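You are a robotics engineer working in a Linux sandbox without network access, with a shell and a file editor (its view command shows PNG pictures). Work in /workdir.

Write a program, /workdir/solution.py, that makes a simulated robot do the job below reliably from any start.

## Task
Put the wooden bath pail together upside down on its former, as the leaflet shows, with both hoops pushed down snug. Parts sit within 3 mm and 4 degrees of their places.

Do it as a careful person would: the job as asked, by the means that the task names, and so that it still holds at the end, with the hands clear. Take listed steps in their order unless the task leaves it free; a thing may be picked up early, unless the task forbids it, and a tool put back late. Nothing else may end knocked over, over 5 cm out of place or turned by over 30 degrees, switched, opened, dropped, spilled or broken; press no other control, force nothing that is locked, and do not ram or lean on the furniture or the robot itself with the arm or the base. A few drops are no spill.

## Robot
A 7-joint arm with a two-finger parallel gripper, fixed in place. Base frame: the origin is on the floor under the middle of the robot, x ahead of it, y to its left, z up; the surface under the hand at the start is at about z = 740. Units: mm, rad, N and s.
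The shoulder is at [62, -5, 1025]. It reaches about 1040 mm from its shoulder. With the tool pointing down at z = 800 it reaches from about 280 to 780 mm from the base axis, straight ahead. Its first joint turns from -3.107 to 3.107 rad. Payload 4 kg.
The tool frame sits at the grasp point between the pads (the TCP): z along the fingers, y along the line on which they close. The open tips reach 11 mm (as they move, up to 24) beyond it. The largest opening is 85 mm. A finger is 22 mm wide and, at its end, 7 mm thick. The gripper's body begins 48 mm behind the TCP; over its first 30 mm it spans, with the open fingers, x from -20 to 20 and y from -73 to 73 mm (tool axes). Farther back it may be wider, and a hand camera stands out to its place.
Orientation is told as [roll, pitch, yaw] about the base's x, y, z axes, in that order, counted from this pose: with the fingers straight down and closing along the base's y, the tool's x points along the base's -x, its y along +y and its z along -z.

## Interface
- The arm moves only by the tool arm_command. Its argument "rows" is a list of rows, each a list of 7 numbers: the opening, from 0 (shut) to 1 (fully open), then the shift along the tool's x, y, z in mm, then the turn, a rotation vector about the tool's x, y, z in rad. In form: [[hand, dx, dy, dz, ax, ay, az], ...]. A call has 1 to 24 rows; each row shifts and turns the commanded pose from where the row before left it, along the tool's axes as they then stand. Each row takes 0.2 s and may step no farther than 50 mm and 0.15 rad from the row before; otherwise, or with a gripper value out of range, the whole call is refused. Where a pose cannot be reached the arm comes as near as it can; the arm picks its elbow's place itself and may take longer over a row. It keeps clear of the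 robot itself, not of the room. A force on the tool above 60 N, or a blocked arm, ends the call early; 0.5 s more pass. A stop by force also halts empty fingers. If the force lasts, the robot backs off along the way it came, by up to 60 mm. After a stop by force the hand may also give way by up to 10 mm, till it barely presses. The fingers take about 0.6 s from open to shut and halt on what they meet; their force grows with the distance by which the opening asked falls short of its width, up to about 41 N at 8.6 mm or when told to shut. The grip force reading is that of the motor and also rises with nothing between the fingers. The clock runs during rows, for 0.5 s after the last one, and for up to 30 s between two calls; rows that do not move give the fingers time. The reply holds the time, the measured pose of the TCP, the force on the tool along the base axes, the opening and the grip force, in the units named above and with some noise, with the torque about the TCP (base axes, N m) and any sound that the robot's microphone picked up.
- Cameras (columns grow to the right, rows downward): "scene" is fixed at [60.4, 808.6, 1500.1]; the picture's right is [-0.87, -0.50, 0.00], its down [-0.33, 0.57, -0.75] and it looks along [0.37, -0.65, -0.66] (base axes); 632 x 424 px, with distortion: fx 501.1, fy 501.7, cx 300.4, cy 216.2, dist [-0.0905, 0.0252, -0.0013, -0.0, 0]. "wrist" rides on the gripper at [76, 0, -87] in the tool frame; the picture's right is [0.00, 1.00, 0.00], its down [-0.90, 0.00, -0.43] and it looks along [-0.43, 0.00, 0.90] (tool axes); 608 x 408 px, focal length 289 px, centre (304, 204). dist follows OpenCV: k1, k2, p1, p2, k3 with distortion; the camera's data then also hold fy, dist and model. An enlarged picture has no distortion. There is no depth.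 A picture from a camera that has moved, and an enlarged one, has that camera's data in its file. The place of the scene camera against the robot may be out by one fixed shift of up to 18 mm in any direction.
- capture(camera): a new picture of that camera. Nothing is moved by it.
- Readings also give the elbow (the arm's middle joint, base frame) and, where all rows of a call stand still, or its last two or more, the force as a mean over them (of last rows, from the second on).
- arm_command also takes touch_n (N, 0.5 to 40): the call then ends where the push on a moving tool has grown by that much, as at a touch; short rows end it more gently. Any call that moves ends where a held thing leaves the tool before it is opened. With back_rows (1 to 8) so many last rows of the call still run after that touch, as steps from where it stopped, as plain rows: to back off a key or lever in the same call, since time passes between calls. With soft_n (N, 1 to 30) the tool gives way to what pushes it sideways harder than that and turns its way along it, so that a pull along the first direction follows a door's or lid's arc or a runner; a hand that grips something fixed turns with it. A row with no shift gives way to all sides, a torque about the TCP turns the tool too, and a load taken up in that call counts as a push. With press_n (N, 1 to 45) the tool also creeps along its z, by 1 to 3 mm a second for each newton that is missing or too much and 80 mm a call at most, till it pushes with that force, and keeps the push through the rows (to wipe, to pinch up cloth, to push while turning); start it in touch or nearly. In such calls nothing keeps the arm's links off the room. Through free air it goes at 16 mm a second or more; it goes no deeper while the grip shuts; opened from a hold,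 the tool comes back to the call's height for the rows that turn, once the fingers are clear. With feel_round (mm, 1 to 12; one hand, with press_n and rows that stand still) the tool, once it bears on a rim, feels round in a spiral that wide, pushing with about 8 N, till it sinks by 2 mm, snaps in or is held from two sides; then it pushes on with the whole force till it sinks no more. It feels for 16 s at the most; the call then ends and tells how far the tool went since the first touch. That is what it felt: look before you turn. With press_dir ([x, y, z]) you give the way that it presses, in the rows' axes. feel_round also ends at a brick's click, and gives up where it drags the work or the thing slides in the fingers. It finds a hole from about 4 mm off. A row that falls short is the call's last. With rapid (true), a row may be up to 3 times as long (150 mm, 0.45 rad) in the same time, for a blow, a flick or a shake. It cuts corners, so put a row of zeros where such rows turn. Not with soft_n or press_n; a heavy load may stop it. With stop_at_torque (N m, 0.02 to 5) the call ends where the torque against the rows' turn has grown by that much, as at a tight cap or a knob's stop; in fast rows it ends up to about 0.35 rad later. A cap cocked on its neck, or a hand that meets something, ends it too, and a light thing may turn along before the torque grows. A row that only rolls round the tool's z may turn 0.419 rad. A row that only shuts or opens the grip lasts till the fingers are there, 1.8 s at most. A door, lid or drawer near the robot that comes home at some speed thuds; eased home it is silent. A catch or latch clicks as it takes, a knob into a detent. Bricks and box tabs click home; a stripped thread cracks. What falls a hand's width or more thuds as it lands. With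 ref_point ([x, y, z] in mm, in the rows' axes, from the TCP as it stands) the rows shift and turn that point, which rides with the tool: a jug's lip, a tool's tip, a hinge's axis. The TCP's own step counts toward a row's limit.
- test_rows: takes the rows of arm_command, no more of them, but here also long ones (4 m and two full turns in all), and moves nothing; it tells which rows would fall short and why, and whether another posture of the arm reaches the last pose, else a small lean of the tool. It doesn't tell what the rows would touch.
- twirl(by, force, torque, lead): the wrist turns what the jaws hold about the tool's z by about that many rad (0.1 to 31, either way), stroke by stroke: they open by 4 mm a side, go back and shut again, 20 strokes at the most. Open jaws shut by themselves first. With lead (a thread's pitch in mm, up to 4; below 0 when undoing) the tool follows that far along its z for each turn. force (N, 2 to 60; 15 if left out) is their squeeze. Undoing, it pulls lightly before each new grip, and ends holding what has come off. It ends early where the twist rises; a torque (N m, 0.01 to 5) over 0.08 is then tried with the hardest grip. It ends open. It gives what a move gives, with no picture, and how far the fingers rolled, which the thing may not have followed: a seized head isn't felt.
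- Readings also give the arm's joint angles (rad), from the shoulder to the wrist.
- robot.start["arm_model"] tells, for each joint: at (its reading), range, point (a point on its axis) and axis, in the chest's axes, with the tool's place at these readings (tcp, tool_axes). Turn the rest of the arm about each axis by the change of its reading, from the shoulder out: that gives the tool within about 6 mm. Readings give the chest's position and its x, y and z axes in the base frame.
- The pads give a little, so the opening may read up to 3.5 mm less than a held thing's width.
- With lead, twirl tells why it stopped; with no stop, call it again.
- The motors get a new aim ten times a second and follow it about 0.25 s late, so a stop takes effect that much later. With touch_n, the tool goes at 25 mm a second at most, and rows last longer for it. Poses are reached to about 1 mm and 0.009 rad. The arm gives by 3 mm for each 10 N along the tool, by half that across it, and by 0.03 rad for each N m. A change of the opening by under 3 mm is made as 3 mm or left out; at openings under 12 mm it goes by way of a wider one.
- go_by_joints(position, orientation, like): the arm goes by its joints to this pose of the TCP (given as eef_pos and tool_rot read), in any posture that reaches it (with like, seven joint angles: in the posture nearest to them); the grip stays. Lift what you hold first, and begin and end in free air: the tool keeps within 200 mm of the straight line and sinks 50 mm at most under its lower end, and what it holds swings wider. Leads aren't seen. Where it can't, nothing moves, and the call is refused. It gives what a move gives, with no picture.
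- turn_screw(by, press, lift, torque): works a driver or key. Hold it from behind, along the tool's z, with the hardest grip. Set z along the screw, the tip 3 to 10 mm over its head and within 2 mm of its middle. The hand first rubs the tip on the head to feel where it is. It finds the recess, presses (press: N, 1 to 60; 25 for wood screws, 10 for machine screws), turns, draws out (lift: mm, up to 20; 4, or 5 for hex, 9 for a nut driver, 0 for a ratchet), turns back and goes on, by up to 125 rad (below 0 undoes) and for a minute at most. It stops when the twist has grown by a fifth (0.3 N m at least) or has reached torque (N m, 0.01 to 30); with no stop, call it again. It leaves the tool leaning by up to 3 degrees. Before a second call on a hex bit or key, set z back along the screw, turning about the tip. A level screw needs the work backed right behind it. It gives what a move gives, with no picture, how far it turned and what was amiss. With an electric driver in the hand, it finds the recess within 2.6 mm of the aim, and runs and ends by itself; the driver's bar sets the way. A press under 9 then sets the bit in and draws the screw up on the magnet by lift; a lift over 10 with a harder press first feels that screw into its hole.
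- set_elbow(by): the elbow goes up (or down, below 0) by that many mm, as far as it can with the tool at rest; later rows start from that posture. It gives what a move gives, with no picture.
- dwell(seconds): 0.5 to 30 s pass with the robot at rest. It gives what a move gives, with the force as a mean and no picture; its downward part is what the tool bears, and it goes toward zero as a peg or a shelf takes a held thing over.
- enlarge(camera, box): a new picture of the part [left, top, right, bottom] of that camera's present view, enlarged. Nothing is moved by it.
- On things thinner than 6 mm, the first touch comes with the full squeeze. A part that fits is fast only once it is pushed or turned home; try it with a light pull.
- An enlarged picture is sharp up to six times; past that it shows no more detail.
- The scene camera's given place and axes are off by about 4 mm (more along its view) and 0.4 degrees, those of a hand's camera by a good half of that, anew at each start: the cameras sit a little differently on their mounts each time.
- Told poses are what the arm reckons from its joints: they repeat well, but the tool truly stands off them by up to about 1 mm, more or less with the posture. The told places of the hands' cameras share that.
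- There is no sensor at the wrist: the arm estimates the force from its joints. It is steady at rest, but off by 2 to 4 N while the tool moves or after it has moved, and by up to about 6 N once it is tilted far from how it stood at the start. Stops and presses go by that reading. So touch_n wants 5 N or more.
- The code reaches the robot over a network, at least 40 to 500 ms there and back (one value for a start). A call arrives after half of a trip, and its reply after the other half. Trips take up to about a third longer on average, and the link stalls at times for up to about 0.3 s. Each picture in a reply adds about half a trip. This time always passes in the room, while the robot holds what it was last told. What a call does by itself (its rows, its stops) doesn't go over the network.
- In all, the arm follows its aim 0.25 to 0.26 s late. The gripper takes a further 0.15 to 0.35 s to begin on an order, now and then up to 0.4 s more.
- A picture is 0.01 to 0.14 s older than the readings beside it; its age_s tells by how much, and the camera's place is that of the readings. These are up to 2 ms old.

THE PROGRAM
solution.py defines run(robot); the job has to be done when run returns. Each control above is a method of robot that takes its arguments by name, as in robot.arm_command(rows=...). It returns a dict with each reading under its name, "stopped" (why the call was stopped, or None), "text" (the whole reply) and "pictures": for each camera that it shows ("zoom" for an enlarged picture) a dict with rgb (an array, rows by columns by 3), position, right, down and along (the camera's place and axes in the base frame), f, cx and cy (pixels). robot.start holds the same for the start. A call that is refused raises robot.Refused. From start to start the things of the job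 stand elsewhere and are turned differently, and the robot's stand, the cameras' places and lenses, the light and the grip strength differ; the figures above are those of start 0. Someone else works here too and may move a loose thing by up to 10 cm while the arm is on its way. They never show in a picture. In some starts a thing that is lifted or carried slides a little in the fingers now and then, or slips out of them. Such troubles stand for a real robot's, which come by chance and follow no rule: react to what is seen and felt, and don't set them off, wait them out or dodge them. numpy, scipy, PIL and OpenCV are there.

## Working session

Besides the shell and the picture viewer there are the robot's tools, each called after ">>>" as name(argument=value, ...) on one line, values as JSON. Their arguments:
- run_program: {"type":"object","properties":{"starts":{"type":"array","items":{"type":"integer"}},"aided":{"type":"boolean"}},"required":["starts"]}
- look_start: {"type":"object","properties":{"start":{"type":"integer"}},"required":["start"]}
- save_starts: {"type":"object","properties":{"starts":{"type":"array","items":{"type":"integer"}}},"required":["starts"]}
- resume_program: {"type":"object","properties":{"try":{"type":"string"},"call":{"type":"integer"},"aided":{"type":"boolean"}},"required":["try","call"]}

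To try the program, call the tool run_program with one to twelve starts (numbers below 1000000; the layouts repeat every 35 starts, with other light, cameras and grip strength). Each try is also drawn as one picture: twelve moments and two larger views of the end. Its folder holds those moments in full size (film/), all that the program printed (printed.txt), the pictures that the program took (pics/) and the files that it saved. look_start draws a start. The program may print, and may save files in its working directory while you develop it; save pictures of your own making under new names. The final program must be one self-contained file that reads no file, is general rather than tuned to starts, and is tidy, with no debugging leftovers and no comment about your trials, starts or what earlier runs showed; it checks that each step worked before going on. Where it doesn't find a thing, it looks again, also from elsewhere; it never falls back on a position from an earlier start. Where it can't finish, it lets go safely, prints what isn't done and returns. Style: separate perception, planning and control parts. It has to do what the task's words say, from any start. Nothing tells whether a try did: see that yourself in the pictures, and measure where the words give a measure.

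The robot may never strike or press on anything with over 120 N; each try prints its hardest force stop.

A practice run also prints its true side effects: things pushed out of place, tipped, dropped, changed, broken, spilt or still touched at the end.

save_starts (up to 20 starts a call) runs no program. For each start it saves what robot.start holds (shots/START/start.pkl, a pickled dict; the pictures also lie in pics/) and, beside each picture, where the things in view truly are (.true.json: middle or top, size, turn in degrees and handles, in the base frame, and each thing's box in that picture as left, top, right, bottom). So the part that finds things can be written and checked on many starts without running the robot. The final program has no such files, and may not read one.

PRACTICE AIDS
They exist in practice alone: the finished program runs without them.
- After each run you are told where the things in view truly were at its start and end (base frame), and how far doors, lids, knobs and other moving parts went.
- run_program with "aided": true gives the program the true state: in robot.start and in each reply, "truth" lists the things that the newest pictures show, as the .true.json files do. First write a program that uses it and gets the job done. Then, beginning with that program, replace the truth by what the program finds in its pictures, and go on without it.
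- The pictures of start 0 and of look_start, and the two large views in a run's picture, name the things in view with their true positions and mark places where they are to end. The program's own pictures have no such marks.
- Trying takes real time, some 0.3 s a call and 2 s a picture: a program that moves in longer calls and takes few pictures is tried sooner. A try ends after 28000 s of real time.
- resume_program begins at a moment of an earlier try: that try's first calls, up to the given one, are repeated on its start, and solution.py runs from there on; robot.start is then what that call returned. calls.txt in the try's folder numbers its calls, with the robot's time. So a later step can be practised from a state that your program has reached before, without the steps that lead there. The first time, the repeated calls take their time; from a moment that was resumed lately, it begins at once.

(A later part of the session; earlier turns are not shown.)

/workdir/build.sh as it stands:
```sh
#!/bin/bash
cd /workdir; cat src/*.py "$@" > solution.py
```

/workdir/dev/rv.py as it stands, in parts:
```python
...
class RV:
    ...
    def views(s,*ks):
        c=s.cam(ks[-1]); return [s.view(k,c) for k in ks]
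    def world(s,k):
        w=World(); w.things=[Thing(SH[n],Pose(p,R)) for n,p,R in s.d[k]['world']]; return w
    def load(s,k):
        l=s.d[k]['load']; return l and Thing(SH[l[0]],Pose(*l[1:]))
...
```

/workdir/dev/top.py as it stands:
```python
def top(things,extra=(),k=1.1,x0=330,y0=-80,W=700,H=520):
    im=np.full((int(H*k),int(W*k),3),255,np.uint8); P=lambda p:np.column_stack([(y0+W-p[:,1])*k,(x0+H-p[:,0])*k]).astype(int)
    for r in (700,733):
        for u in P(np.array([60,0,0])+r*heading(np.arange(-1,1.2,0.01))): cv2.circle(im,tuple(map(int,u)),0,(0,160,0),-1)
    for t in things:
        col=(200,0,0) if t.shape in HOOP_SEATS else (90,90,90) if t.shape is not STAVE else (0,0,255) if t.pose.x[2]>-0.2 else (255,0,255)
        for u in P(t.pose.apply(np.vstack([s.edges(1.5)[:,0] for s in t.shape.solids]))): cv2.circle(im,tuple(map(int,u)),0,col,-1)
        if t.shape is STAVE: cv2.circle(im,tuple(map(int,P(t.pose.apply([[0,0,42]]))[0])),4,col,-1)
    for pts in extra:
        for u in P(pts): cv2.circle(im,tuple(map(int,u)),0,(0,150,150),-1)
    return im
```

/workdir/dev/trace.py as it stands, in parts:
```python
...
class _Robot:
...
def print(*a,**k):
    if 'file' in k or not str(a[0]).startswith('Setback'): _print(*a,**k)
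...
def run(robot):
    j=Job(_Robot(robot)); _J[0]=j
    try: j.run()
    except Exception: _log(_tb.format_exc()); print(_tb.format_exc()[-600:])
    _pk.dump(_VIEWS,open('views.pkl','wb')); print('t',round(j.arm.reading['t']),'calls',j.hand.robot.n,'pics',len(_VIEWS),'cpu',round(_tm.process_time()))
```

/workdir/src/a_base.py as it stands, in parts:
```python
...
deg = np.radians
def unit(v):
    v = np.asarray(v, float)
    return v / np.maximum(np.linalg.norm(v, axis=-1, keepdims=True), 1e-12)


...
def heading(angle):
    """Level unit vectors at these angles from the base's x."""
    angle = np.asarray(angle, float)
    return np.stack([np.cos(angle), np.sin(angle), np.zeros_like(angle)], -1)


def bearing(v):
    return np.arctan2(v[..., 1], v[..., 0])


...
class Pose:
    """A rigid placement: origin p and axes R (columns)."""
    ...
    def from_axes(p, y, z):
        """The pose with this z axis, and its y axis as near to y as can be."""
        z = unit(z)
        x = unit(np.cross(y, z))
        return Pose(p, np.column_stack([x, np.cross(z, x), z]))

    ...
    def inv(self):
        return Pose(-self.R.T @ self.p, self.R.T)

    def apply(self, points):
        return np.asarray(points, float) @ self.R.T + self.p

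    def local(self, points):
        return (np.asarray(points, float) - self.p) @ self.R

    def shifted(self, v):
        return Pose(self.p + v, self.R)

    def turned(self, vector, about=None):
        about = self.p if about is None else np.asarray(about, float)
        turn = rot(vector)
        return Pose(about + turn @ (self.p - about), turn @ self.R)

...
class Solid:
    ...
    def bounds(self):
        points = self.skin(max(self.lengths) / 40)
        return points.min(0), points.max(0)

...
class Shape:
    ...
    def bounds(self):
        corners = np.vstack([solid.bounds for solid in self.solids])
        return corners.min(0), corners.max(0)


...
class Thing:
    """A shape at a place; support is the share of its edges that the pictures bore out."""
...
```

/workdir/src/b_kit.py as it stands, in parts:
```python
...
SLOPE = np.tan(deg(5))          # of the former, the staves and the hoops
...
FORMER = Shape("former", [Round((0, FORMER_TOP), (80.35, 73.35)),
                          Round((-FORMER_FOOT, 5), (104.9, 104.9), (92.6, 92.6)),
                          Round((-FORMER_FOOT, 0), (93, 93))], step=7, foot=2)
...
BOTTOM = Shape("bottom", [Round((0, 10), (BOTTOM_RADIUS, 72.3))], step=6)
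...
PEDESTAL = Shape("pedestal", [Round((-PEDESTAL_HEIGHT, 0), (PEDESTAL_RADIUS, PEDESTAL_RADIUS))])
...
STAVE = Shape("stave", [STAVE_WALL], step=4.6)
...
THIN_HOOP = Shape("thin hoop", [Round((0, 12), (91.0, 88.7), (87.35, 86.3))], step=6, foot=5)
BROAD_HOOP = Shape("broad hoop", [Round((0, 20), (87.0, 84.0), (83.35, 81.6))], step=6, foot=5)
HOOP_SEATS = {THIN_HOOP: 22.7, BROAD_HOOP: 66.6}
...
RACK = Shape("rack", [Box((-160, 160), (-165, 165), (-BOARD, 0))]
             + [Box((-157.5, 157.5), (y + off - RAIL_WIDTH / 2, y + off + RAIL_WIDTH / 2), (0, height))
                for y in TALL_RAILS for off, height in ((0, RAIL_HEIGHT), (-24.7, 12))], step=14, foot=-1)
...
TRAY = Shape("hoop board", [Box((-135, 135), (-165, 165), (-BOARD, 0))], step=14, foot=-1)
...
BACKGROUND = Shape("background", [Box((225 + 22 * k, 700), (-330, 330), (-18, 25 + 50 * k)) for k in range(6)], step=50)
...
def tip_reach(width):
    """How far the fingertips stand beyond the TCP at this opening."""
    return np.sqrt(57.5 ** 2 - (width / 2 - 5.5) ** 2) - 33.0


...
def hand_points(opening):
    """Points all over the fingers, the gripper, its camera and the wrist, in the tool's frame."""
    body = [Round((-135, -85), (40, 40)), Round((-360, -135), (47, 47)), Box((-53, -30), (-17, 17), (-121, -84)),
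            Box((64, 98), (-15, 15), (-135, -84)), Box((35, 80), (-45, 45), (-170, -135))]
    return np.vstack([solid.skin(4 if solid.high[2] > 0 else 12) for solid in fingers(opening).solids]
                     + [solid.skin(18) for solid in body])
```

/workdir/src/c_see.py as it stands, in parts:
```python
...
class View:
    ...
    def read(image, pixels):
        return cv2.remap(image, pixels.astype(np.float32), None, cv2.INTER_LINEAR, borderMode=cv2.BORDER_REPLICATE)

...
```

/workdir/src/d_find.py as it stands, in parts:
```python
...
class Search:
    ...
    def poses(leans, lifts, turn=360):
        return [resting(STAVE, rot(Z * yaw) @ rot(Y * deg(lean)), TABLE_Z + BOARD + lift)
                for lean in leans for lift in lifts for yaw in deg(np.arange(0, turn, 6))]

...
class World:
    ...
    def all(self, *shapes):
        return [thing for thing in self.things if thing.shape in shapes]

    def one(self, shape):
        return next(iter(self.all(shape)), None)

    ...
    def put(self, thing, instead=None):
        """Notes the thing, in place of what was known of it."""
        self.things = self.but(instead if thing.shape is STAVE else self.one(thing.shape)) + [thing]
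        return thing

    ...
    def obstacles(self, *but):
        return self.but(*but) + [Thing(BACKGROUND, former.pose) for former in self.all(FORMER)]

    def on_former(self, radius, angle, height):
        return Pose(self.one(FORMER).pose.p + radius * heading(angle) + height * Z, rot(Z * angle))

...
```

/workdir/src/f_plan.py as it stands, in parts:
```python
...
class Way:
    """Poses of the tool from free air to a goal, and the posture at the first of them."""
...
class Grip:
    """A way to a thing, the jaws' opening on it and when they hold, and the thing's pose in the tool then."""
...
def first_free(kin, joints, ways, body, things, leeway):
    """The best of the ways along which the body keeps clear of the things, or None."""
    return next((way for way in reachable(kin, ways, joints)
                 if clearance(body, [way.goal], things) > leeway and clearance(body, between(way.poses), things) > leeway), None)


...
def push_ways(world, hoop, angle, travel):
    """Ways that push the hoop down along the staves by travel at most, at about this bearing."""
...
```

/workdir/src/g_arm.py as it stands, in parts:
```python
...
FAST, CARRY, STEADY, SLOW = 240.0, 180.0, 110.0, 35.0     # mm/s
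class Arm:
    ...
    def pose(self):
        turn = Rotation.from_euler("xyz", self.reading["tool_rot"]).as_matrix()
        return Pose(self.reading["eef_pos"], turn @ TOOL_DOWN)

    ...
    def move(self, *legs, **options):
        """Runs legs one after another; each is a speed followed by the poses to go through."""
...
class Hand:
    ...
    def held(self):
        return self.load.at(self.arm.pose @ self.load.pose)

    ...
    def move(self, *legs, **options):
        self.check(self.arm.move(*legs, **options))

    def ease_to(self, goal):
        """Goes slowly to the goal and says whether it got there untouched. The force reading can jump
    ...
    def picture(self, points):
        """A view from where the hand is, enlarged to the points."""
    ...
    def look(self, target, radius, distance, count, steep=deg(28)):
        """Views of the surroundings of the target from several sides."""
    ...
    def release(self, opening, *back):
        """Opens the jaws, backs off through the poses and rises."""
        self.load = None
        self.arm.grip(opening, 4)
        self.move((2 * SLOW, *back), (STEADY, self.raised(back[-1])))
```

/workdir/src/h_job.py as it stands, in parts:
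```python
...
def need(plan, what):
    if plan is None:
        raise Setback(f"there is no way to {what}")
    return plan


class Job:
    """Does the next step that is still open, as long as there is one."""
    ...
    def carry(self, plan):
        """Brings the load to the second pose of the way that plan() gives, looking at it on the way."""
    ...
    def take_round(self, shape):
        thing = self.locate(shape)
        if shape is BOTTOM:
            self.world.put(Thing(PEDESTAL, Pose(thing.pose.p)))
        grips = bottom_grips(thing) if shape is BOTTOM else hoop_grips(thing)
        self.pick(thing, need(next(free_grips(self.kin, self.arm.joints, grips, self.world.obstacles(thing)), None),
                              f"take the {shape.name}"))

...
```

```bash
cd /workdir && cat > dev/resume.py <<'E'

# ---- hot start from an earlier try (dev only)
import glob as _gl
_SH={x.name:x for x in (FORMER,RACK,TRAY,THIN_HOOP,BROAD_HOOP,BOTTOM,STAVE,PEDESTAL)}
def _hot(robot,candidates):
    now=robot.start
    for name,pic,t in candidates:
        if abs(now['t']-t)<1.5: break
    st=_pk.load(open(f"/workdir/shots/{int(name.split('start')[1])%35}/start.pkl",'rb'))
    r=_Robot(robot); r.start=st; j=Job(r); _J[0]=j; a=j.arm; a.reading=now; a.aim=a.pose; a.opening=float(min(a.width,85))
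    e=_pk.load(open(f'/workdir/runs/{name}/views.pkl','rb'))[pic]
    j.hand.camera.told=Pose(*e['cam'][:2]); j.hand.camera.error=Pose(*e['cam'][2:])
    import json; j.hand.camera.focal=json.load(open(f'/workdir/runs/{name}/pics/000_wrist.json')).get('f',289.4)
    j.world.things=[Thing(_SH[n],Pose(p,R),0.7) for n,p,R in e['world']]; j.calibrated=True
    return j
def _truth(tag):
    T=_TR[0]; f=[x for x in T if 'former' in x['name']]
    print(tag,[(x['name'][:5],x['centre'][2],x['tilt'],x['foot_top_z']) for x in T if 'copper' in x['name'] and x['centre'][2]>765],
          'r',np.mean([np.hypot(*(np.array(x['centre'])-f[0]['centre'])[:2]) for x in T if 'pail stave' in x['name']]).round(2) if f else None)
E
cat > dev/e8.py <<'E'

_TILT={THIN_HOOP:%s,BROAD_HOOP:%s}; _TIP={THIN_HOOP:5,BROAD_HOOP:12}
def hoop_grips(hoop):
    wall, grips = hoop.shape.solids[0], []
    for angle, slant, side in product(deg(np.arange(0, 360, 15)), (5, 0, -5), (1, -1)):
        out = heading(angle); k=_TIP[hoop.shape]
        tip = out * ((wall.outer[0] + wall.inner[0]) / 2-SLOPE*k) + Z * k
        down = (out * SLOPE - Z)
        hold = Pose.from_axes(tip - down * tip_reach(3), side * out, down)
        tool = hoop.pose @ hold.turned(np.cross(Z, out) * deg(5 - slant), tip + 3 * Z)
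        way = Way([tool.shifted(-85 * tool.z), tool.shifted(-26 * tool.z), tool], (5 - slant) / 4 )
        grips.append(Grip(way, 22, 3.5, hold.inv(), 1.2))
    return grips
def hoop_ways(world, held):
    shape=_J[0].hand.load.shape
    tips = held.local([(x, y, tip_reach(14)) for x in (-11, 11) for y in (-14, 14)])
    near=unit(tips.mean(0)*[1,1,0]); ways=[]
    tilt=Pose().turned(np.cross(near,Z)*deg(_TILT[shape]),Z*shape.bounds[1][2]/2)
    for angle in deg(np.arange(0, 360, 10)):
        tool = world.on_former(0, angle, 100 + 1.3 - tilt.apply(tips)[:, 2].min()) @ tilt @ held.inv()
        ways.append(Way([tool.shifted(70 * Z), tool.shifted(10 * Z), tool]))
    return ways
def run(robot):
    j=_hot(robot,[('017_start12',53,381),('017_start14',53,428)]); w,h,arm=j.world,j.hand,j.arm
    try:
      for shape in HOOP_SEATS:
        j.take_round(shape)
        way = j.carry(lambda: need(first_free(j.kin, arm.joints, hoop_ways(w, h.load.pose), hand_points(14), w.obstacles(*w.all(STAVE)), 0.3), "lay"))
        h.ease_to(way.goal); h.picture(h.held.pose.apply(shape.skin)); _truth('held')
        h.release(14, arm.aim.shifted(20 * Z))
        for it in range(3):
            h.look(w.on_former(0,0,50).p,100,260,3 if it==0 else 1,deg(50)); _truth('landed' if it==0 else 'pushed')
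            t=[x for x in _TR[0] if x['name'].startswith(shape.name[:4])][0]
            if it==0:
                up=Z
                if t['tilt']>0: up=unit(Z-np.tan(deg(t['tilt']))*unit((way.goal.p-w.one(FORMER).pose.p)*[1,1,0]))
            hoop=Thing(shape,Pose.from_axes(np.r_[w.one(FORMER).pose.p[:2],t['centre'][2]-shape.bounds[1][2]/2],Y,up if it==0 else Z)); w.put(hoop)
            if it==2: break
            arm.opening=0; a0=bearing(way.goal.p-w.one(FORMER).pose.p)
            for angle in ([a0] if it==0 else [a0+np.pi,a0+np.pi/2,a0-np.pi/2]):
                top=hoop.pose.apply(shape.bounds[1][2]*Z+86*hoop.pose.R.T@heading(angle))[2]-758
                travel=top-({THIN_HOOP:34,BROAD_HOOP:86}[shape]-1.5)
                if it: travel=max(travel,1.5)
                pw=need(first_free(j.kin,arm.joints,push_ways(w,hoop,angle,travel),hand_points(0),[x for x in w.obstacles() if x.shape is BACKGROUND],-20),'push')
                h.travel(pw); h.move((STEADY,pw.poses[1]),(SLOW,pw.poses[2])); arm.move((SLOW/2,pw.goal),(SLOW,pw.goal),(SLOW,pw.goal))
                print(' push',round(travel,1),'short',(arm.pose.p-pw.goal.p).round(1),arm.force)
                h.move((2*SLOW,pw.poses[1]),(STEADY,pw.poses[0]))
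    except Exception: print(_tb.format_exc()[-700:])
    _pk.dump(_VIEWS,open('views.pkl','wb'))
E
mk(){ python3 -c "open('/tmp/e8.py','w').write(open('dev/e8.py').read()%($1,$2))"; ./build.sh dev/trace.py dev/resume.py /tmp/e8.py; }; mk 10 0; sed -n 226,231p runs/017_start12/calls.txt;  sed -n 226,231p runs/017_start14/calls.txt; cat runs/017_start12/pics/000_wrist.json | head -c 400
```

```text
226 378.8 s arm_command
227 379.9 s arm_command
228 381.1 s arm_command
229 381.1 s enlarge
230 384.6 s arm_command
231 384.7 s enlarge
226 425.3 s arm_command
227 426.6 s arm_command
228 427.9 s arm_command
229 428.2 s enlarge
230 431.9 s arm_command
231 432.1 s enlarge
{"position": [359.0, 56.9, 1151.3], "right": [-0.001, 1.0, 0.0], "down": [0.9022, 0.0009, 0.4314], "along": [0.4314, 0.0004, -0.9022], "f": 289.4, "cx": 304.0, "cy": 204.0, "age_s": 0.039}
```

>>> resume_program(try="017_start14", call=228, aided=true)

```text
start 14: the program ran to its end; ended at 609 s after 94 calls; force stops 0; side effects: none; picture: runs/019_start14/film.png
truly, at the start (base frame, mm): pail former middle [517.0, 111.0, 789.0], turned -97.0 degrees; pail bottom middle [452.0, -141.0, 791.0], turned -97.0 degrees; pail stave middle [361.0, 536.0, 796.0], turned -172.0 degrees; pail stave middle [369.0, 473.0, 796.0], turned -172.0 degrees; pail stave middle [377.0, 411.0, 796.0], turned -172.0 degrees; pail stave middle [385.0, 348.0, 796.0], turned -172.0 degrees; pail stave middle [394.0, 286.0, 796.0], turned -172.0 degrees; pail stave middle [420.0, 544.0, 796.0], turned -172.0 degrees; pail stave middle [428.0, 481.0, 796.0], turned -172.0 degrees; pail stave middle [437.0, 419.0, 796.0], turned -172.0 degrees; pail stave middle [445.0, 356.0, 796.0], turned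 -172.0 degrees; pail stave middle [453.0, 294.0, 796.0], turned -172.0 degrees; thin copper hoop middle [601.0, 424.0, 752.0], turned -24.0 degrees; broad copper hoop middle [648.0, -251.0, 756.0], turned -30.0 degrees; hoop board middle [530.0, -196.0, 763.0], turned -97.0 degrees
truly, at the end (base frame, mm): pail former middle [517.0, 111.0, 789.0], turned -97.0 degrees; pail bottom middle [517.0, 111.0, 843.0], turned -87.0 degrees; pail stave middle [470.0, 48.0, 808.0], turned -127.0 degrees; pail stave middle [442.0, 137.0, 808.0], turned 161.0 degrees; pail stave middle [518.0, 190.0, 808.0], turned 89.0 degrees; pail stave middle [592.0, 135.0, 808.0], turned 17.0 degrees; pail stave middle [562.0, 47.0, 808.0], turned -55.0 degrees; pail stave middle [442.0, 88.0, 808.0], turned -163.0 degrees; pail stave middle [471.0, 176.0, 808.0], turned 125.0 degrees; pail stave middle [564.0, 174.0, 808.0], turned 53.0 degrees; pail stave middle [591.0, 86.0, 808.0], turned -19.0 degrees; pail stave middle [516.0, 33.0, 808.0], turned -91.0 degrees; thin copper hoop middle [517.0, 111.0, 781.0], turned -133.0 degrees; broad copper hoop middle [517.0, 111.0, 829.0], turned -10.0 degrees; bath pail leaflet middle [857.0, 116.0, 873.0], turned -84.0 degrees; hoop board middle [530.0, -196.0, 763.0], turned -97.0 degrees
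held [('thin ', 850.0, 10, [827.0, 874.0])] r 79.39
landed [('thin ', 782.0, 1, [774.0, 789.0])] r 78.68
 push -2.5 short [ 0.4 -0.2 -0.5] [ 1.  -0.2 -0.1]
pushed [('thin ', 782.0, 1, [774.0, 789.0])] r 78.68
 push 1.5 short [0.4 0.4 0.8] [ 0.3  0.2 -0.2]
 push 1.5 short [ 0.1  0.3 -0.2] [ 2.8 -0.6  0.3]
 push 1.5 short [ 1.1 -0.6 -0. ] [ 0.4  1.6 -0.1]
pushed [('thin ', 781.0, 0, [775.0, 787.0])] r 78.68
held [('thin ', 781.0, 0, [775.0, 787.0]), ('broad', 856.0, 1, [843.0, 869.0])] r 78.68
landed [('thin ', 781.0, 0, [775.0, 787.0]), ('broad', 830.0, 0, [819.0, 840.0])] r 78.6
 push -2.5 short [ 1.4  0.4 -1.5] [ 1.8  1.1 -0.7]
pushed [('thin ', 781.0, 0, [775.0, 787.0]), ('broad', 830.0, 0, [819.0, 840.0])] r 78.6
 push 1.5 short [0.9 0.1 0.8] [2.3 2.6 1.9]
 push 1.5 short [1.4 1.2 0.8] [-0.4  0.4  4.7]
 push 1.5 short [1.  0.5 0.4] [0.8 0.6 1.9]
pushed [('thin ', 781.0, 0, [775.0, 787.0]), ('broad', 829.0, 0, [819.0, 840.0])] r 78.68
```

```bash
cd /workdir && cat > dev/lf3.py <<'E'
import cv2,numpy as np
from scipy.ndimage import gaussian_filter,map_coordinates
from scipy.optimize import least_squares
im=cv2.imread('runs/004_start0/pics/005_zoom.png')[::-1,::-1].astype(float)
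g=im.mean(2)
A=np.radians(np.arange(0,360,2.))
def pr(x,r,a):
    u,v=r*np.cos(a),r*np.sin(a); w=1+x[5]*u/1e3+x[6]*v/1e3
    return np.stack([(x[0]*u+x[1]*v)/w+x[3],(x[2]*v)/w+x[4]],-1)
x=np.array([1.04,-0.05,1.045,339,179,0,0])
def prof(x,rs): 
    p=pr(x,rs[:,None],A[None]); return map_coordinates(g,[p[...,1],p[...,0]],order=3)
R=np.array([72.2,105.0])
for w in (4,2,1.5,1.2):
    d=np.arange(-w,w+.01,.05); obs=[]
    P=prof(x,R[0]+d); obs.append(pr(x,R[0]+d[P.argmin(0)],A))
    P=np.gradient(gaussian_filter(prof(x,R[1]+d),(6,0)),axis=0); obs.append(pr(x,R[1]+d[P.argmax(0)],A))
    def f(z):
        out=[]
        for r,o in zip((z[7],105),obs):
            p=pr(z,r,A); n=(p-z[3:5]); n/=np.linalg.norm(n,axis=1,keepdims=True); out.append(((p-o)*n).sum(1))
        return np.concatenate(out)
    s=least_squares(f,np.r_[x,R[0]],loss='cauchy',f_scale=0.3); x=s.x[:7]; R[0]=s.x[7]
print(s.x.round(3),np.median(abs(s.fun)))
rs=np.arange(68,108,0.25); P=np.median(prof(x,rs),1)
print(' '.join(f'{r}:{p:.0f}' for r,p in zip(rs,P)))
p=pr(x,np.arange(66,110,0.1)[:,None],np.radians(np.arange(0,360,0.3))[None]).astype(np.float32)
cv2.imwrite('v/a.png',cv2.remap(im.astype(np.uint8),p,None,cv2.INTER_CUBIC))
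E
python3 dev/lf3.py
```

```text
[ 1.04300e+00 -5.70000e-02  1.04900e+00  3.39299e+02  1.79650e+02
  6.10000e-02  1.26000e-01  7.15000e+01] 0.10438893895885401
68.0:177 68.25:177 68.5:177 68.75:176 69.0:177 69.25:179 69.5:183 69.75:189 70.0:191 70.25:187 70.5:172 70.75:145 71.0:118 71.25:95 71.5:88 71.75:95 72.0:119 72.25:149 72.5:176 72.75:191 73.0:195 73.25:192 73.5:187 73.75:183 74.0:181 74.25:180 74.5:179 74.75:179 75.0:179 75.25:179 75.5:179 75.75:179 76.0:180 76.25:180 76.5:180 76.75:179 77.0:179 77.25:180 77.5:180 77.75:181 78.0:182 78.25:184 78.5:188 78.75:193 79.0:196 79.25:194 79.5:183 79.75:159 80.0:128 80.25:92 80.5:62 80.75:38 81.0:24 81.25:19 81.5:23 81.75:35 82.0:53 82.25:76 82.5:96 82.75:107 83.0:107 83.25:95 83.5:75 83.75:55 84.0:38 84.25:27 84.5:22 84.75:21 85.0:22 85.25:24 85.5:24 85.75:24 86.0:26 86.25:32 86.5:41 86.75:55 87.0:74 87.25:88 87.5:94 87.75:89 88.0:78 88.25:61 88.5:45 88.75:32 89.0:25 89.25:20 89.5:19 89.75:19 90.0:19 90.25:20 90.5:21 90.75:23 91.0:27 91.25:32 91.5:36 91.75:37 92.0:35 92.25:31 92.5:28 92.75:27 93.0:30 93.25:36 93.5:44 93.75:50 94.0:53 94.25:54 94.5:53 94.75:52 95.0:51 95.25:51 95.5:50 95.75:50 96.0:51 96.25:51 96.5:50 96.75:50 97.0:50 97.25:50 97.5:50 97.75:50 98.0:50 98.25:50 98.5:50 98.75:50 99.0:50 99.25:50 99.5:50 99.75:50 100.0:50 100.25:50 100.5:50 100.75:50 101.0:50 101.25:50 101.5:50 101.75:50 102.0:51 102.25:51 102.5:51 102.75:51 103.0:49 103.25:45 103.5:40 103.75:38 104.0:39 104.25:51 104.5:73 104.75:106 105.0:146 105.25:186 105.5:217 105.75:237 106.0:248 106.25:246 106.5:242 106.75:237 107.0:234 107.25:233 107.5:232 107.75:232
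```

View /workdir/v/a.png

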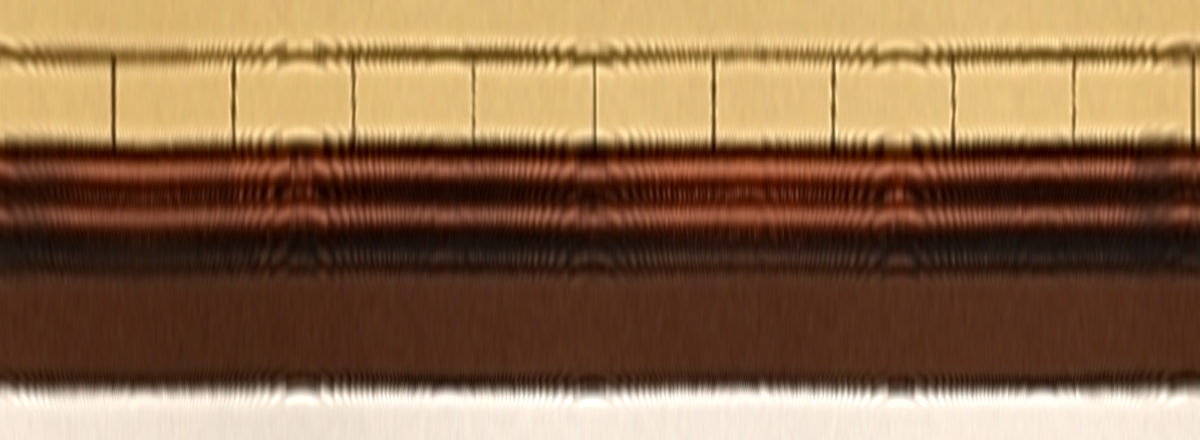

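```bash
cd /workdir && cp runs/019_start14/views.pkl dev/hoopviews14.pkl && sed -i 's/for it in range(3):/for it in range(2):/; s/if it==2: break/if it==1: break/; s/3 if it==0 else 1,deg(50)/2 if it==0 else 1,deg(50)/' dev/e8.py && mk(){ python3 -c "open('/tmp/e8.py','w').write(open('dev/e8.py').read()%($1,$2))"; ./build.sh dev/trace.py dev/resume.py /tmp/e8.py; }; mk 14.5 4.5; python3 dev/rv.py 019_start14 "[6,7,8,17,18,19]" 3 520
```

```text
(no output)
```

>>> resume_program(try="017_start14", call=228, aided=true)

```text
start 14: the program ran to its end; ended at 553 s after 64 calls; force stops 0; side effects: none; picture: runs/020_start14/film.png
truly, at the start (base frame, mm): pail former middle [517.0, 111.0, 789.0], turned -97.0 degrees; pail bottom middle [452.0, -141.0, 791.0], turned -97.0 degrees; pail stave middle [361.0, 536.0, 796.0], turned -172.0 degrees; pail stave middle [369.0, 473.0, 796.0], turned -172.0 degrees; pail stave middle [377.0, 411.0, 796.0], turned -172.0 degrees; pail stave middle [385.0, 348.0, 796.0], turned -172.0 degrees; pail stave middle [394.0, 286.0, 796.0], turned -172.0 degrees; pail stave middle [420.0, 544.0, 796.0], turned -172.0 degrees; pail stave middle [428.0, 481.0, 796.0], turned -172.0 degrees; pail stave middle [437.0, 419.0, 796.0], turned -172.0 degrees; pail stave middle [445.0, 356.0, 796.0], turned -172.0 degrees; pail stave middle [453.0, 294.0, 796.0], turned -172.0 degrees; thin copper hoop middle [601.0, 424.0, 752.0], turned -24.0 degrees; broad copper hoop middle [648.0, -251.0, 756.0], turned -30.0 degrees; hoop board middle [530.0, -196.0, 763.0], turned -97.0 degrees
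truly, at the end (base frame, mm): pail former middle [517.0, 111.0, 789.0], turned -97.0 degrees; pail bottom middle [516.0, 111.0, 843.0], turned -87.0 degrees; pail stave middle [470.0, 48.0, 808.0], turned -126.0 degrees; pail stave middle [442.0, 136.0, 808.0], turned 162.0 degrees; pail stave middle [517.0, 190.0, 808.0], turned 89.0 degrees; pail stave middle [591.0, 135.0, 808.0], turned 17.0 degrees; pail stave middle [562.0, 48.0, 808.0], turned -54.0 degrees; pail stave middle [442.0, 88.0, 808.0], turned -163.0 degrees; pail stave middle [471.0, 175.0, 808.0], turned 125.0 degrees; pail stave middle [563.0, 175.0, 808.0], turned 54.0 degrees; pail stave middle [591.0, 87.0, 808.0], turned -18.0 degrees; pail stave middle [516.0, 33.0, 808.0], turned -91.0 degrees; thin copper hoop middle [516.0, 111.0, 781.0], turned 8.0 degrees; broad copper hoop middle [516.0, 111.0, 830.0], turned 20.0 degrees; hoop board middle [530.0, -196.0, 763.0], turned -97.0 degrees; stave rack middle [512.0, 429.0, 758.0], turned -82.0 degrees
held [('thin ', 843.0, 15, [811.0, 875.0])] r 79.29
landed [('thin ', 781.0, 1, [773.0, 789.0])] r 78.38
 push -3.5 short [ 0.8  0.4 -0. ] [ 1.   0.4 -0.1]
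pushed [('thin ', 781.0, 1, [773.0, 789.0])] r 78.38
held [('thin ', 781.0, 1, [773.0, 789.0]), ('broad', 850.0, 5, [829.0, 871.0])] r 78.38
landed [('thin ', 781.0, 1, [773.0, 789.0]), ('broad', 829.0, 1, [818.0, 840.0])] r 78.38
 push -3.5 short [ 0.5 -0.1 -1.9] [ 1.9 -0.3  0.1]
pushed [('thin ', 781.0, 1, [773.0, 789.0]), ('broad', 830.0, 0, [819.0, 840.0])] r 78.38
```

View /workdir/v/a.png

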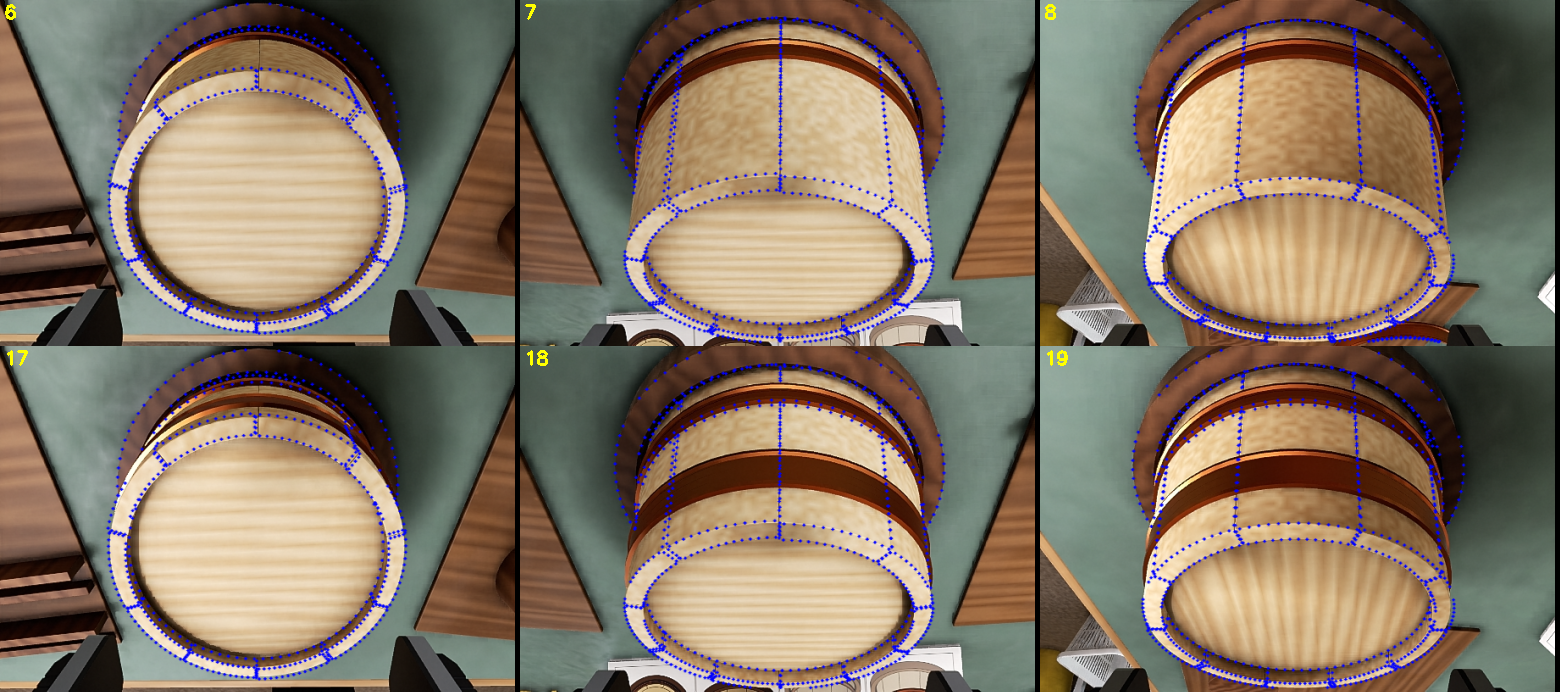

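```bash
cd /workdir && wc -l src/*.py && cat src/a_base.py src/b_kit.py
```

```text
  248 src/a_base.py
   73 src/b_kit.py
  172 src/c_see.py
  211 src/d_find.py
  107 src/e_kin.py
  342 src/f_plan.py
  197 src/g_arm.py
  288 src/h_job.py
 1638 total
"""Puts the wooden bath pail together upside down on its former.

The order is the leaflet's: the bottom goes on the former, ten staves go round it one beside
the other, then the thin hoop and the broad hoop are laid over them and pushed down.
Staves that lie about are first stood up in the rack. Units are mm, rad, N and s.
"""
from dataclasses import dataclass
from functools import cached_property, lru_cache
from itertools import combinations, islice, product

import cv2
import numpy as np
from scipy.ndimage import gaussian_filter1d
from scipy.spatial.transform import Rotation

# =============================================================================================
# Geometry
# =============================================================================================

X, Y, Z = np.eye(3)
deg = np.radians


def unit(v):
    v = np.asarray(v, float)
    return v / np.maximum(np.linalg.norm(v, axis=-1, keepdims=True), 1e-12)


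def rot(vector):
    return Rotation.from_rotvec(vector).as_matrix()


def rotvec(matrix):
    return Rotation.from_matrix(matrix).as_rotvec()


def heading(angle):
    """Level unit vectors at these angles from the base's x."""
    angle = np.asarray(angle, float)
    return np.stack([np.cos(angle), np.sin(angle), np.zeros_like(angle)], -1)


def bearing(v):
    return np.arctan2(v[..., 1], v[..., 0])


def wrap(angle):
    return (angle + np.pi) % (2 * np.pi) - np.pi


def angle_between(a, b):
    return np.arccos(np.clip(np.sum(unit(a) * unit(b), -1), -1, 1))


class Pose:
    """A rigid placement: origin p and axes R (columns)."""

    def __init__(self, p=(0, 0, 0), R=None):
        self.p = np.array(p, float)
        self.R = np.eye(3) if R is None else np.array(R, float)

    @staticmethod
    def from_axes(p, y, z):
        """The pose with this z axis, and its y axis as near to y as can be."""
        z = unit(z)
        x = unit(np.cross(y, z))
        return Pose(p, np.column_stack([x, np.cross(z, x), z]))

    def __matmul__(self, other):
        return Pose(self.R @ other.p + self.p, self.R @ other.R)

    def inv(self):
        return Pose(-self.R.T @ self.p, self.R.T)

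    def apply(self, points):
        return np.asarray(points, float) @ self.R.T + self.p

    def local(self, points):
        return (np.asarray(points, float) - self.p) @ self.R

    def shifted(self, v):
        return Pose(self.p + v, self.R)

    def turned(self, vector, about=None):
        about = self.p if about is None else np.asarray(about, float)
        turn = rot(vector)
        return Pose(about + turn @ (self.p - about), turn @ self.R)

    def towards(self, other, share):
        turn = rotvec(other.R @ self.R.T)
        return Pose(self.p + share * (other.p - self.p), rot(share * turn) @ self.R)

    def gap(self, other):
        """Distance and angle to the other pose."""
        return np.linalg.norm(other.p - self.p), np.linalg.norm(rotvec(other.R @ self.R.T))

    x = property(lambda self: self.R[:, 0])
    y = property(lambda self: self.R[:, 1])
    z = property(lambda self: self.R[:, 2])


def signed_distance(*gaps):
    """The distance from a body, given how far outside it a point lies in directions at right angles."""
    gaps = np.stack(gaps)
    return np.sqrt((np.maximum(gaps, 0) ** 2).sum(0)) + np.minimum(gaps.max(0), 0)


class Solid:
    """A body into which place() maps the unit cube; faces lists the (axis, side) that bound it."""

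    def sample(self, fixed, step, ends):
        """Cube coordinates about a step apart, with those of the fixed (axis, side) pairs held."""
        ticks = []
        for length in self.lengths:
            count = int(np.ceil(length / step))
            ticks.append(np.linspace(0, 1, count + 1) if ends else (np.arange(max(count, 4)) + 0.5) / max(count, 4))
        for axis, side in fixed:
            ticks[axis] = [float(side)]
        return np.stack(np.meshgrid(*ticks), -1).reshape(-1, 3)

    def skin(self, step):
        return np.vstack([self.place(self.sample([face], step, True)) for face in self.faces])

    def edges(self, step):
        """For points on the edges: the place, the tangent and the normals of the two faces."""
        found = []
        for one, other in combinations(self.faces, 2):
            if one[0] != other[0]:
                cube = self.sample([one, other], step, False)
                points = self.place(cube)
                ways = [unit(self.place(cube + 1e-4 * e) - points) for e in np.eye(3)]
                normals = [(2 * side - 1) * unit(np.cross(ways[axis - 2], ways[axis - 1]))
                           for axis, side in (one, other)]
                found.append(np.stack([points, ways[3 - one[0] - other[0]], *normals], 1))
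        return np.vstack(found)

    @cached_property
    def bounds(self):
        points = self.skin(max(self.lengths) / 40)
        return points.min(0), points.max(0)

    def crossed(self, starts, ways):
        """Which of these rays go through the body."""
        walls = (np.array(self.bounds)[:, None] - starts) / np.where(np.abs(ways) < 1e-9, 1e-9, ways)
        enter, leave = np.maximum(walls.min(0).max(1), 1.5), walls.max(0).min(1)
        hit = leave > enter
        if hit.any():
            along = np.linspace(enter[hit], leave[hit], 22)[1:-1, :, None]
            hit[hit] = (self.distance(starts[hit] + along * ways[hit]) < -0.1).any(0)
        return hit


class Box(Solid):
    faces = list(product(range(3), (0, 1)))

    def __init__(self, x, y, z):
        self.low, self.high = np.sort(np.array([x, y, z], float)).T
        self.lengths = self.high - self.low

    def place(self, cube):
        return self.low + cube * self.lengths

    def distance(self, points):
        return signed_distance(*np.moveaxis(np.maximum(self.low - points, points - self.high), -1, 0))


class Round(Solid):
    """A cone, a conical ring or a sector of one; radii are given at its lower and upper end."""

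    def __init__(self, z, outer, inner=(0, 0), half_angle=np.pi, axis_x=0.0):
        self.z, self.outer, self.inner = z, outer, inner
        self.half_angle, self.axis = half_angle, axis_x * X
        self.lengths = outer[0] - inner[0], 2 * half_angle * outer[0], z[1] - z[0]
        self.faces = [(0, 1), (2, 0), (2, 1)]
        if any(inner):
            self.faces.append((0, 0))
        if half_angle < np.pi:
            self.faces += [(1, 0), (1, 1)]

    def radii(self, share):
        return [low + share * (high - low) for low, high in (self.inner, self.outer)]

    def place(self, cube):
        across, around, up = cube.T
        inner, outer = self.radii(up)
        radius, z = inner + across * (outer - inner), self.z[0] + up * self.lengths[2]
        return self.axis + radius[:, None] * heading((2 * around - 1) * self.half_angle) + z[:, None] * Z

    def distance(self, points):
        x, y, z = np.moveaxis(points - self.axis, -1, 0)
        inner, outer = self.radii(np.clip((z - self.z[0]) / self.lengths[2], 0, 1))
        radius = np.hypot(x, y)
        gaps = [np.maximum(inner - radius, radius - outer) if any(self.inner) else radius - outer,
                np.maximum(self.z[0] - z, z - self.z[1])]
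        if self.half_angle < np.pi:
            gaps.append(np.abs(y) * np.cos(self.half_angle) - x * np.sin(self.half_angle))
        return signed_distance(*gaps)


class Shape:
    """The solids that make up a kind of thing. Edges lower than foot are not looked for."""

    def __init__(self, name, solids, step=5.0, foot=-np.inf):
        self.name, self.solids, self.step, self.foot = name, solids, step, foot

    @cached_property
    def edges(self):
        edges = np.vstack([solid.edges(self.step) for solid in self.solids])
        return edges[edges[:, 0, 2] > self.foot]

    @cached_property
    def skin(self):
        return np.vstack([solid.skin(self.step) for solid in self.solids])

    @cached_property
    def core(self):
        return np.vstack([solid.place(solid.sample([(0, 0.5)], self.step, False)) for solid in self.solids])

    @cached_property
    def bounds(self):
        corners = np.vstack([solid.bounds for solid in self.solids])
        return corners.min(0), corners.max(0)


@dataclass(eq=False)
class Thing:
    """A shape at a place; support is the share of its edges that the pictures bore out."""
    shape: Shape
    pose: Pose
    support: float = 0.0

    def at(self, pose):
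        return Thing(self.shape, pose, self.support)

    def distance(self, points, limit=25.0):
        """Signed distances of the points, cut off at the limit."""
        local = self.pose.local(points)
        result = np.full(local.shape[:-1], limit)
        low, high = self.shape.bounds
        near = ((local > low - limit) & (local < high + limit)).all(-1)
        if near.any():
            result[near] = np.min([solid.distance(local[near]) for solid in self.shape.solids], 0)
        return np.minimum(result, limit)

    def hides(self, points, eye):
        starts = self.pose.local(points)
        ways = unit(self.pose.local(eye) - starts)
        return np.any([solid.crossed(starts, ways) for solid in self.shape.solids], 0)


# =============================================================================================
# The kit of parts and the robot's hand
# =============================================================================================

TABLE_Z = 740.0
BOARD = 6.0                     # thickness of the boards that the parts lie on
SLOPE = np.tan(deg(5))          # of the former, the staves and the hoops
STAVES = 10

# The former's origin is in the middle of it, level with the floor of the groove for the staves.
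FORMER_TOP, FORMER_FOOT = 80.0, 18.0
FORMER = Shape("former", [Round((0, FORMER_TOP), (80.35, 73.35)),
                          Round((-FORMER_FOOT, 5), (104.9, 104.9), (92.6, 92.6)),
                          Round((-FORMER_FOOT, 0), (93, 93))], step=7, foot=2)
BOTTOM_RADIUS = 73.2
BOTTOM = Shape("bottom", [Round((0, 10), (BOTTOM_RADIUS, 72.3))], step=6)
PEDESTAL_RADIUS, PEDESTAL_HEIGHT = 42.5, 40.0
PEDESTAL = Shape("pedestal", [Round((-PEDESTAL_HEIGHT, 0), (PEDESTAL_RADIUS, PEDESTAL_RADIUS))])

# A stave's x points out of the pail and its z to the narrow end; the pail's axis is at -STAVE_RADIUS.
STAVE_RADIUS = 79.3
STAVE_WALL = Round((-50, 50), (89.9, 81.15), (80.9, 72.15), deg(17.8), -STAVE_RADIUS)
STAVE = Shape("stave", [STAVE_WALL], step=4.6)
ALONG_STAVE, OUT_OF_STAVE = unit([-SLOPE, 0, 1]), unit([1, 0, SLOPE])

# A hoop's origin is level with its lower edge. HOOP_SEATS holds that edge's height on the former.
THIN_HOOP = Shape("thin hoop", [Round((0, 12), (91.0, 88.7), (87.35, 86.3))], step=6, foot=5)
BROAD_HOOP = Shape("broad hoop", [Round((0, 20), (87.0, 84.0), (83.35, 81.6))], step=6, foot=5)
HOOP_SEATS = {THIN_HOOP: 22.7, BROAD_HOOP: 66.6}

# The rack's origin is in the middle of its board's upper face. Staves lean on the tall rails.
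TALL_RAILS, RAIL_WIDTH, RAIL_HEIGHT = (-128.0, -68.0), 8.0, 30.0
RACK = Shape("rack", [Box((-160, 160), (-165, 165), (-BOARD, 0))]
             + [Box((-157.5, 157.5), (y + off - RAIL_WIDTH / 2, y + off + RAIL_WIDTH / 2), (0, height))
                for y in TALL_RAILS for off, height in ((0, RAIL_HEIGHT), (-24.7, 12))], step=14, foot=-1)

RACK_PLACES = [Pose((x, y - 8.8, 50), rot(-np.pi / 2 * Z)) for y in TALL_RAILS for x in 63.0 * np.arange(-2, 3)]
TRAY = Shape("hoop board", [Box((-135, 135), (-165, 165), (-BOARD, 0))], step=14, foot=-1)

# The room behind the former, where the leaflet stands, is kept out of. Its origin is the former's.
BACKGROUND = Shape("background", [Box((225 + 22 * k, 700), (-330, 330), (-18, 25 + 50 * k)) for k in range(6)], step=50)

TOOL_DOWN = np.diag([-1.0, 1.0, -1.0])
MAX_OPENING = 85.0
PAD_HALF_WIDTH = 11.0


def tip_reach(width):
    """How far the fingertips stand beyond the TCP at this opening."""
    return np.sqrt(57.5 ** 2 - (width / 2 - 5.5) ** 2) - 33.0


@lru_cache(maxsize=None)
def fingers(opening):
    """Pads, finger bones and linkage in the tool's frame."""
    gap, tip = opening / 2, tip_reach(opening)
    parts = [(PAD_HALF_WIDTH, 0, 7, 37.5, 0), (7.5, 7, 14, 40, 6), (19.5, 0, 20, 50, 37), (19.5, 4, 32, 66, 44)]
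    boxes = [Box((-x, x), (side * (gap + inner), side * (gap + outer)), (tip - back, tip - front))
             for side in (-1, 1) for x, inner, outer, back, front in parts]
    span = 64 + 6 * opening / MAX_OPENING
    return Shape("fingers", boxes + [Box((-20, 20), (-span, span), (-95, tip - 86)),
                                     Box((-20, 20), (-42, 42), (-95, -50))])


@lru_cache(maxsize=None)
def hand_points(opening):
    """Points all over the fingers, the gripper, its camera and the wrist, in the tool's frame."""
    body = [Round((-135, -85), (40, 40)), Round((-360, -135), (47, 47)), Box((-53, -30), (-17, 17), (-121, -84)),
            Box((64, 98), (-15, 15), (-135, -84)), Box((35, 80), (-45, 45), (-170, -135))]
    return np.vstack([solid.skin(4 if solid.high[2] > 0 else 12) for solid in fingers(opening).solids]
                     + [solid.skin(18) for solid in body])
```

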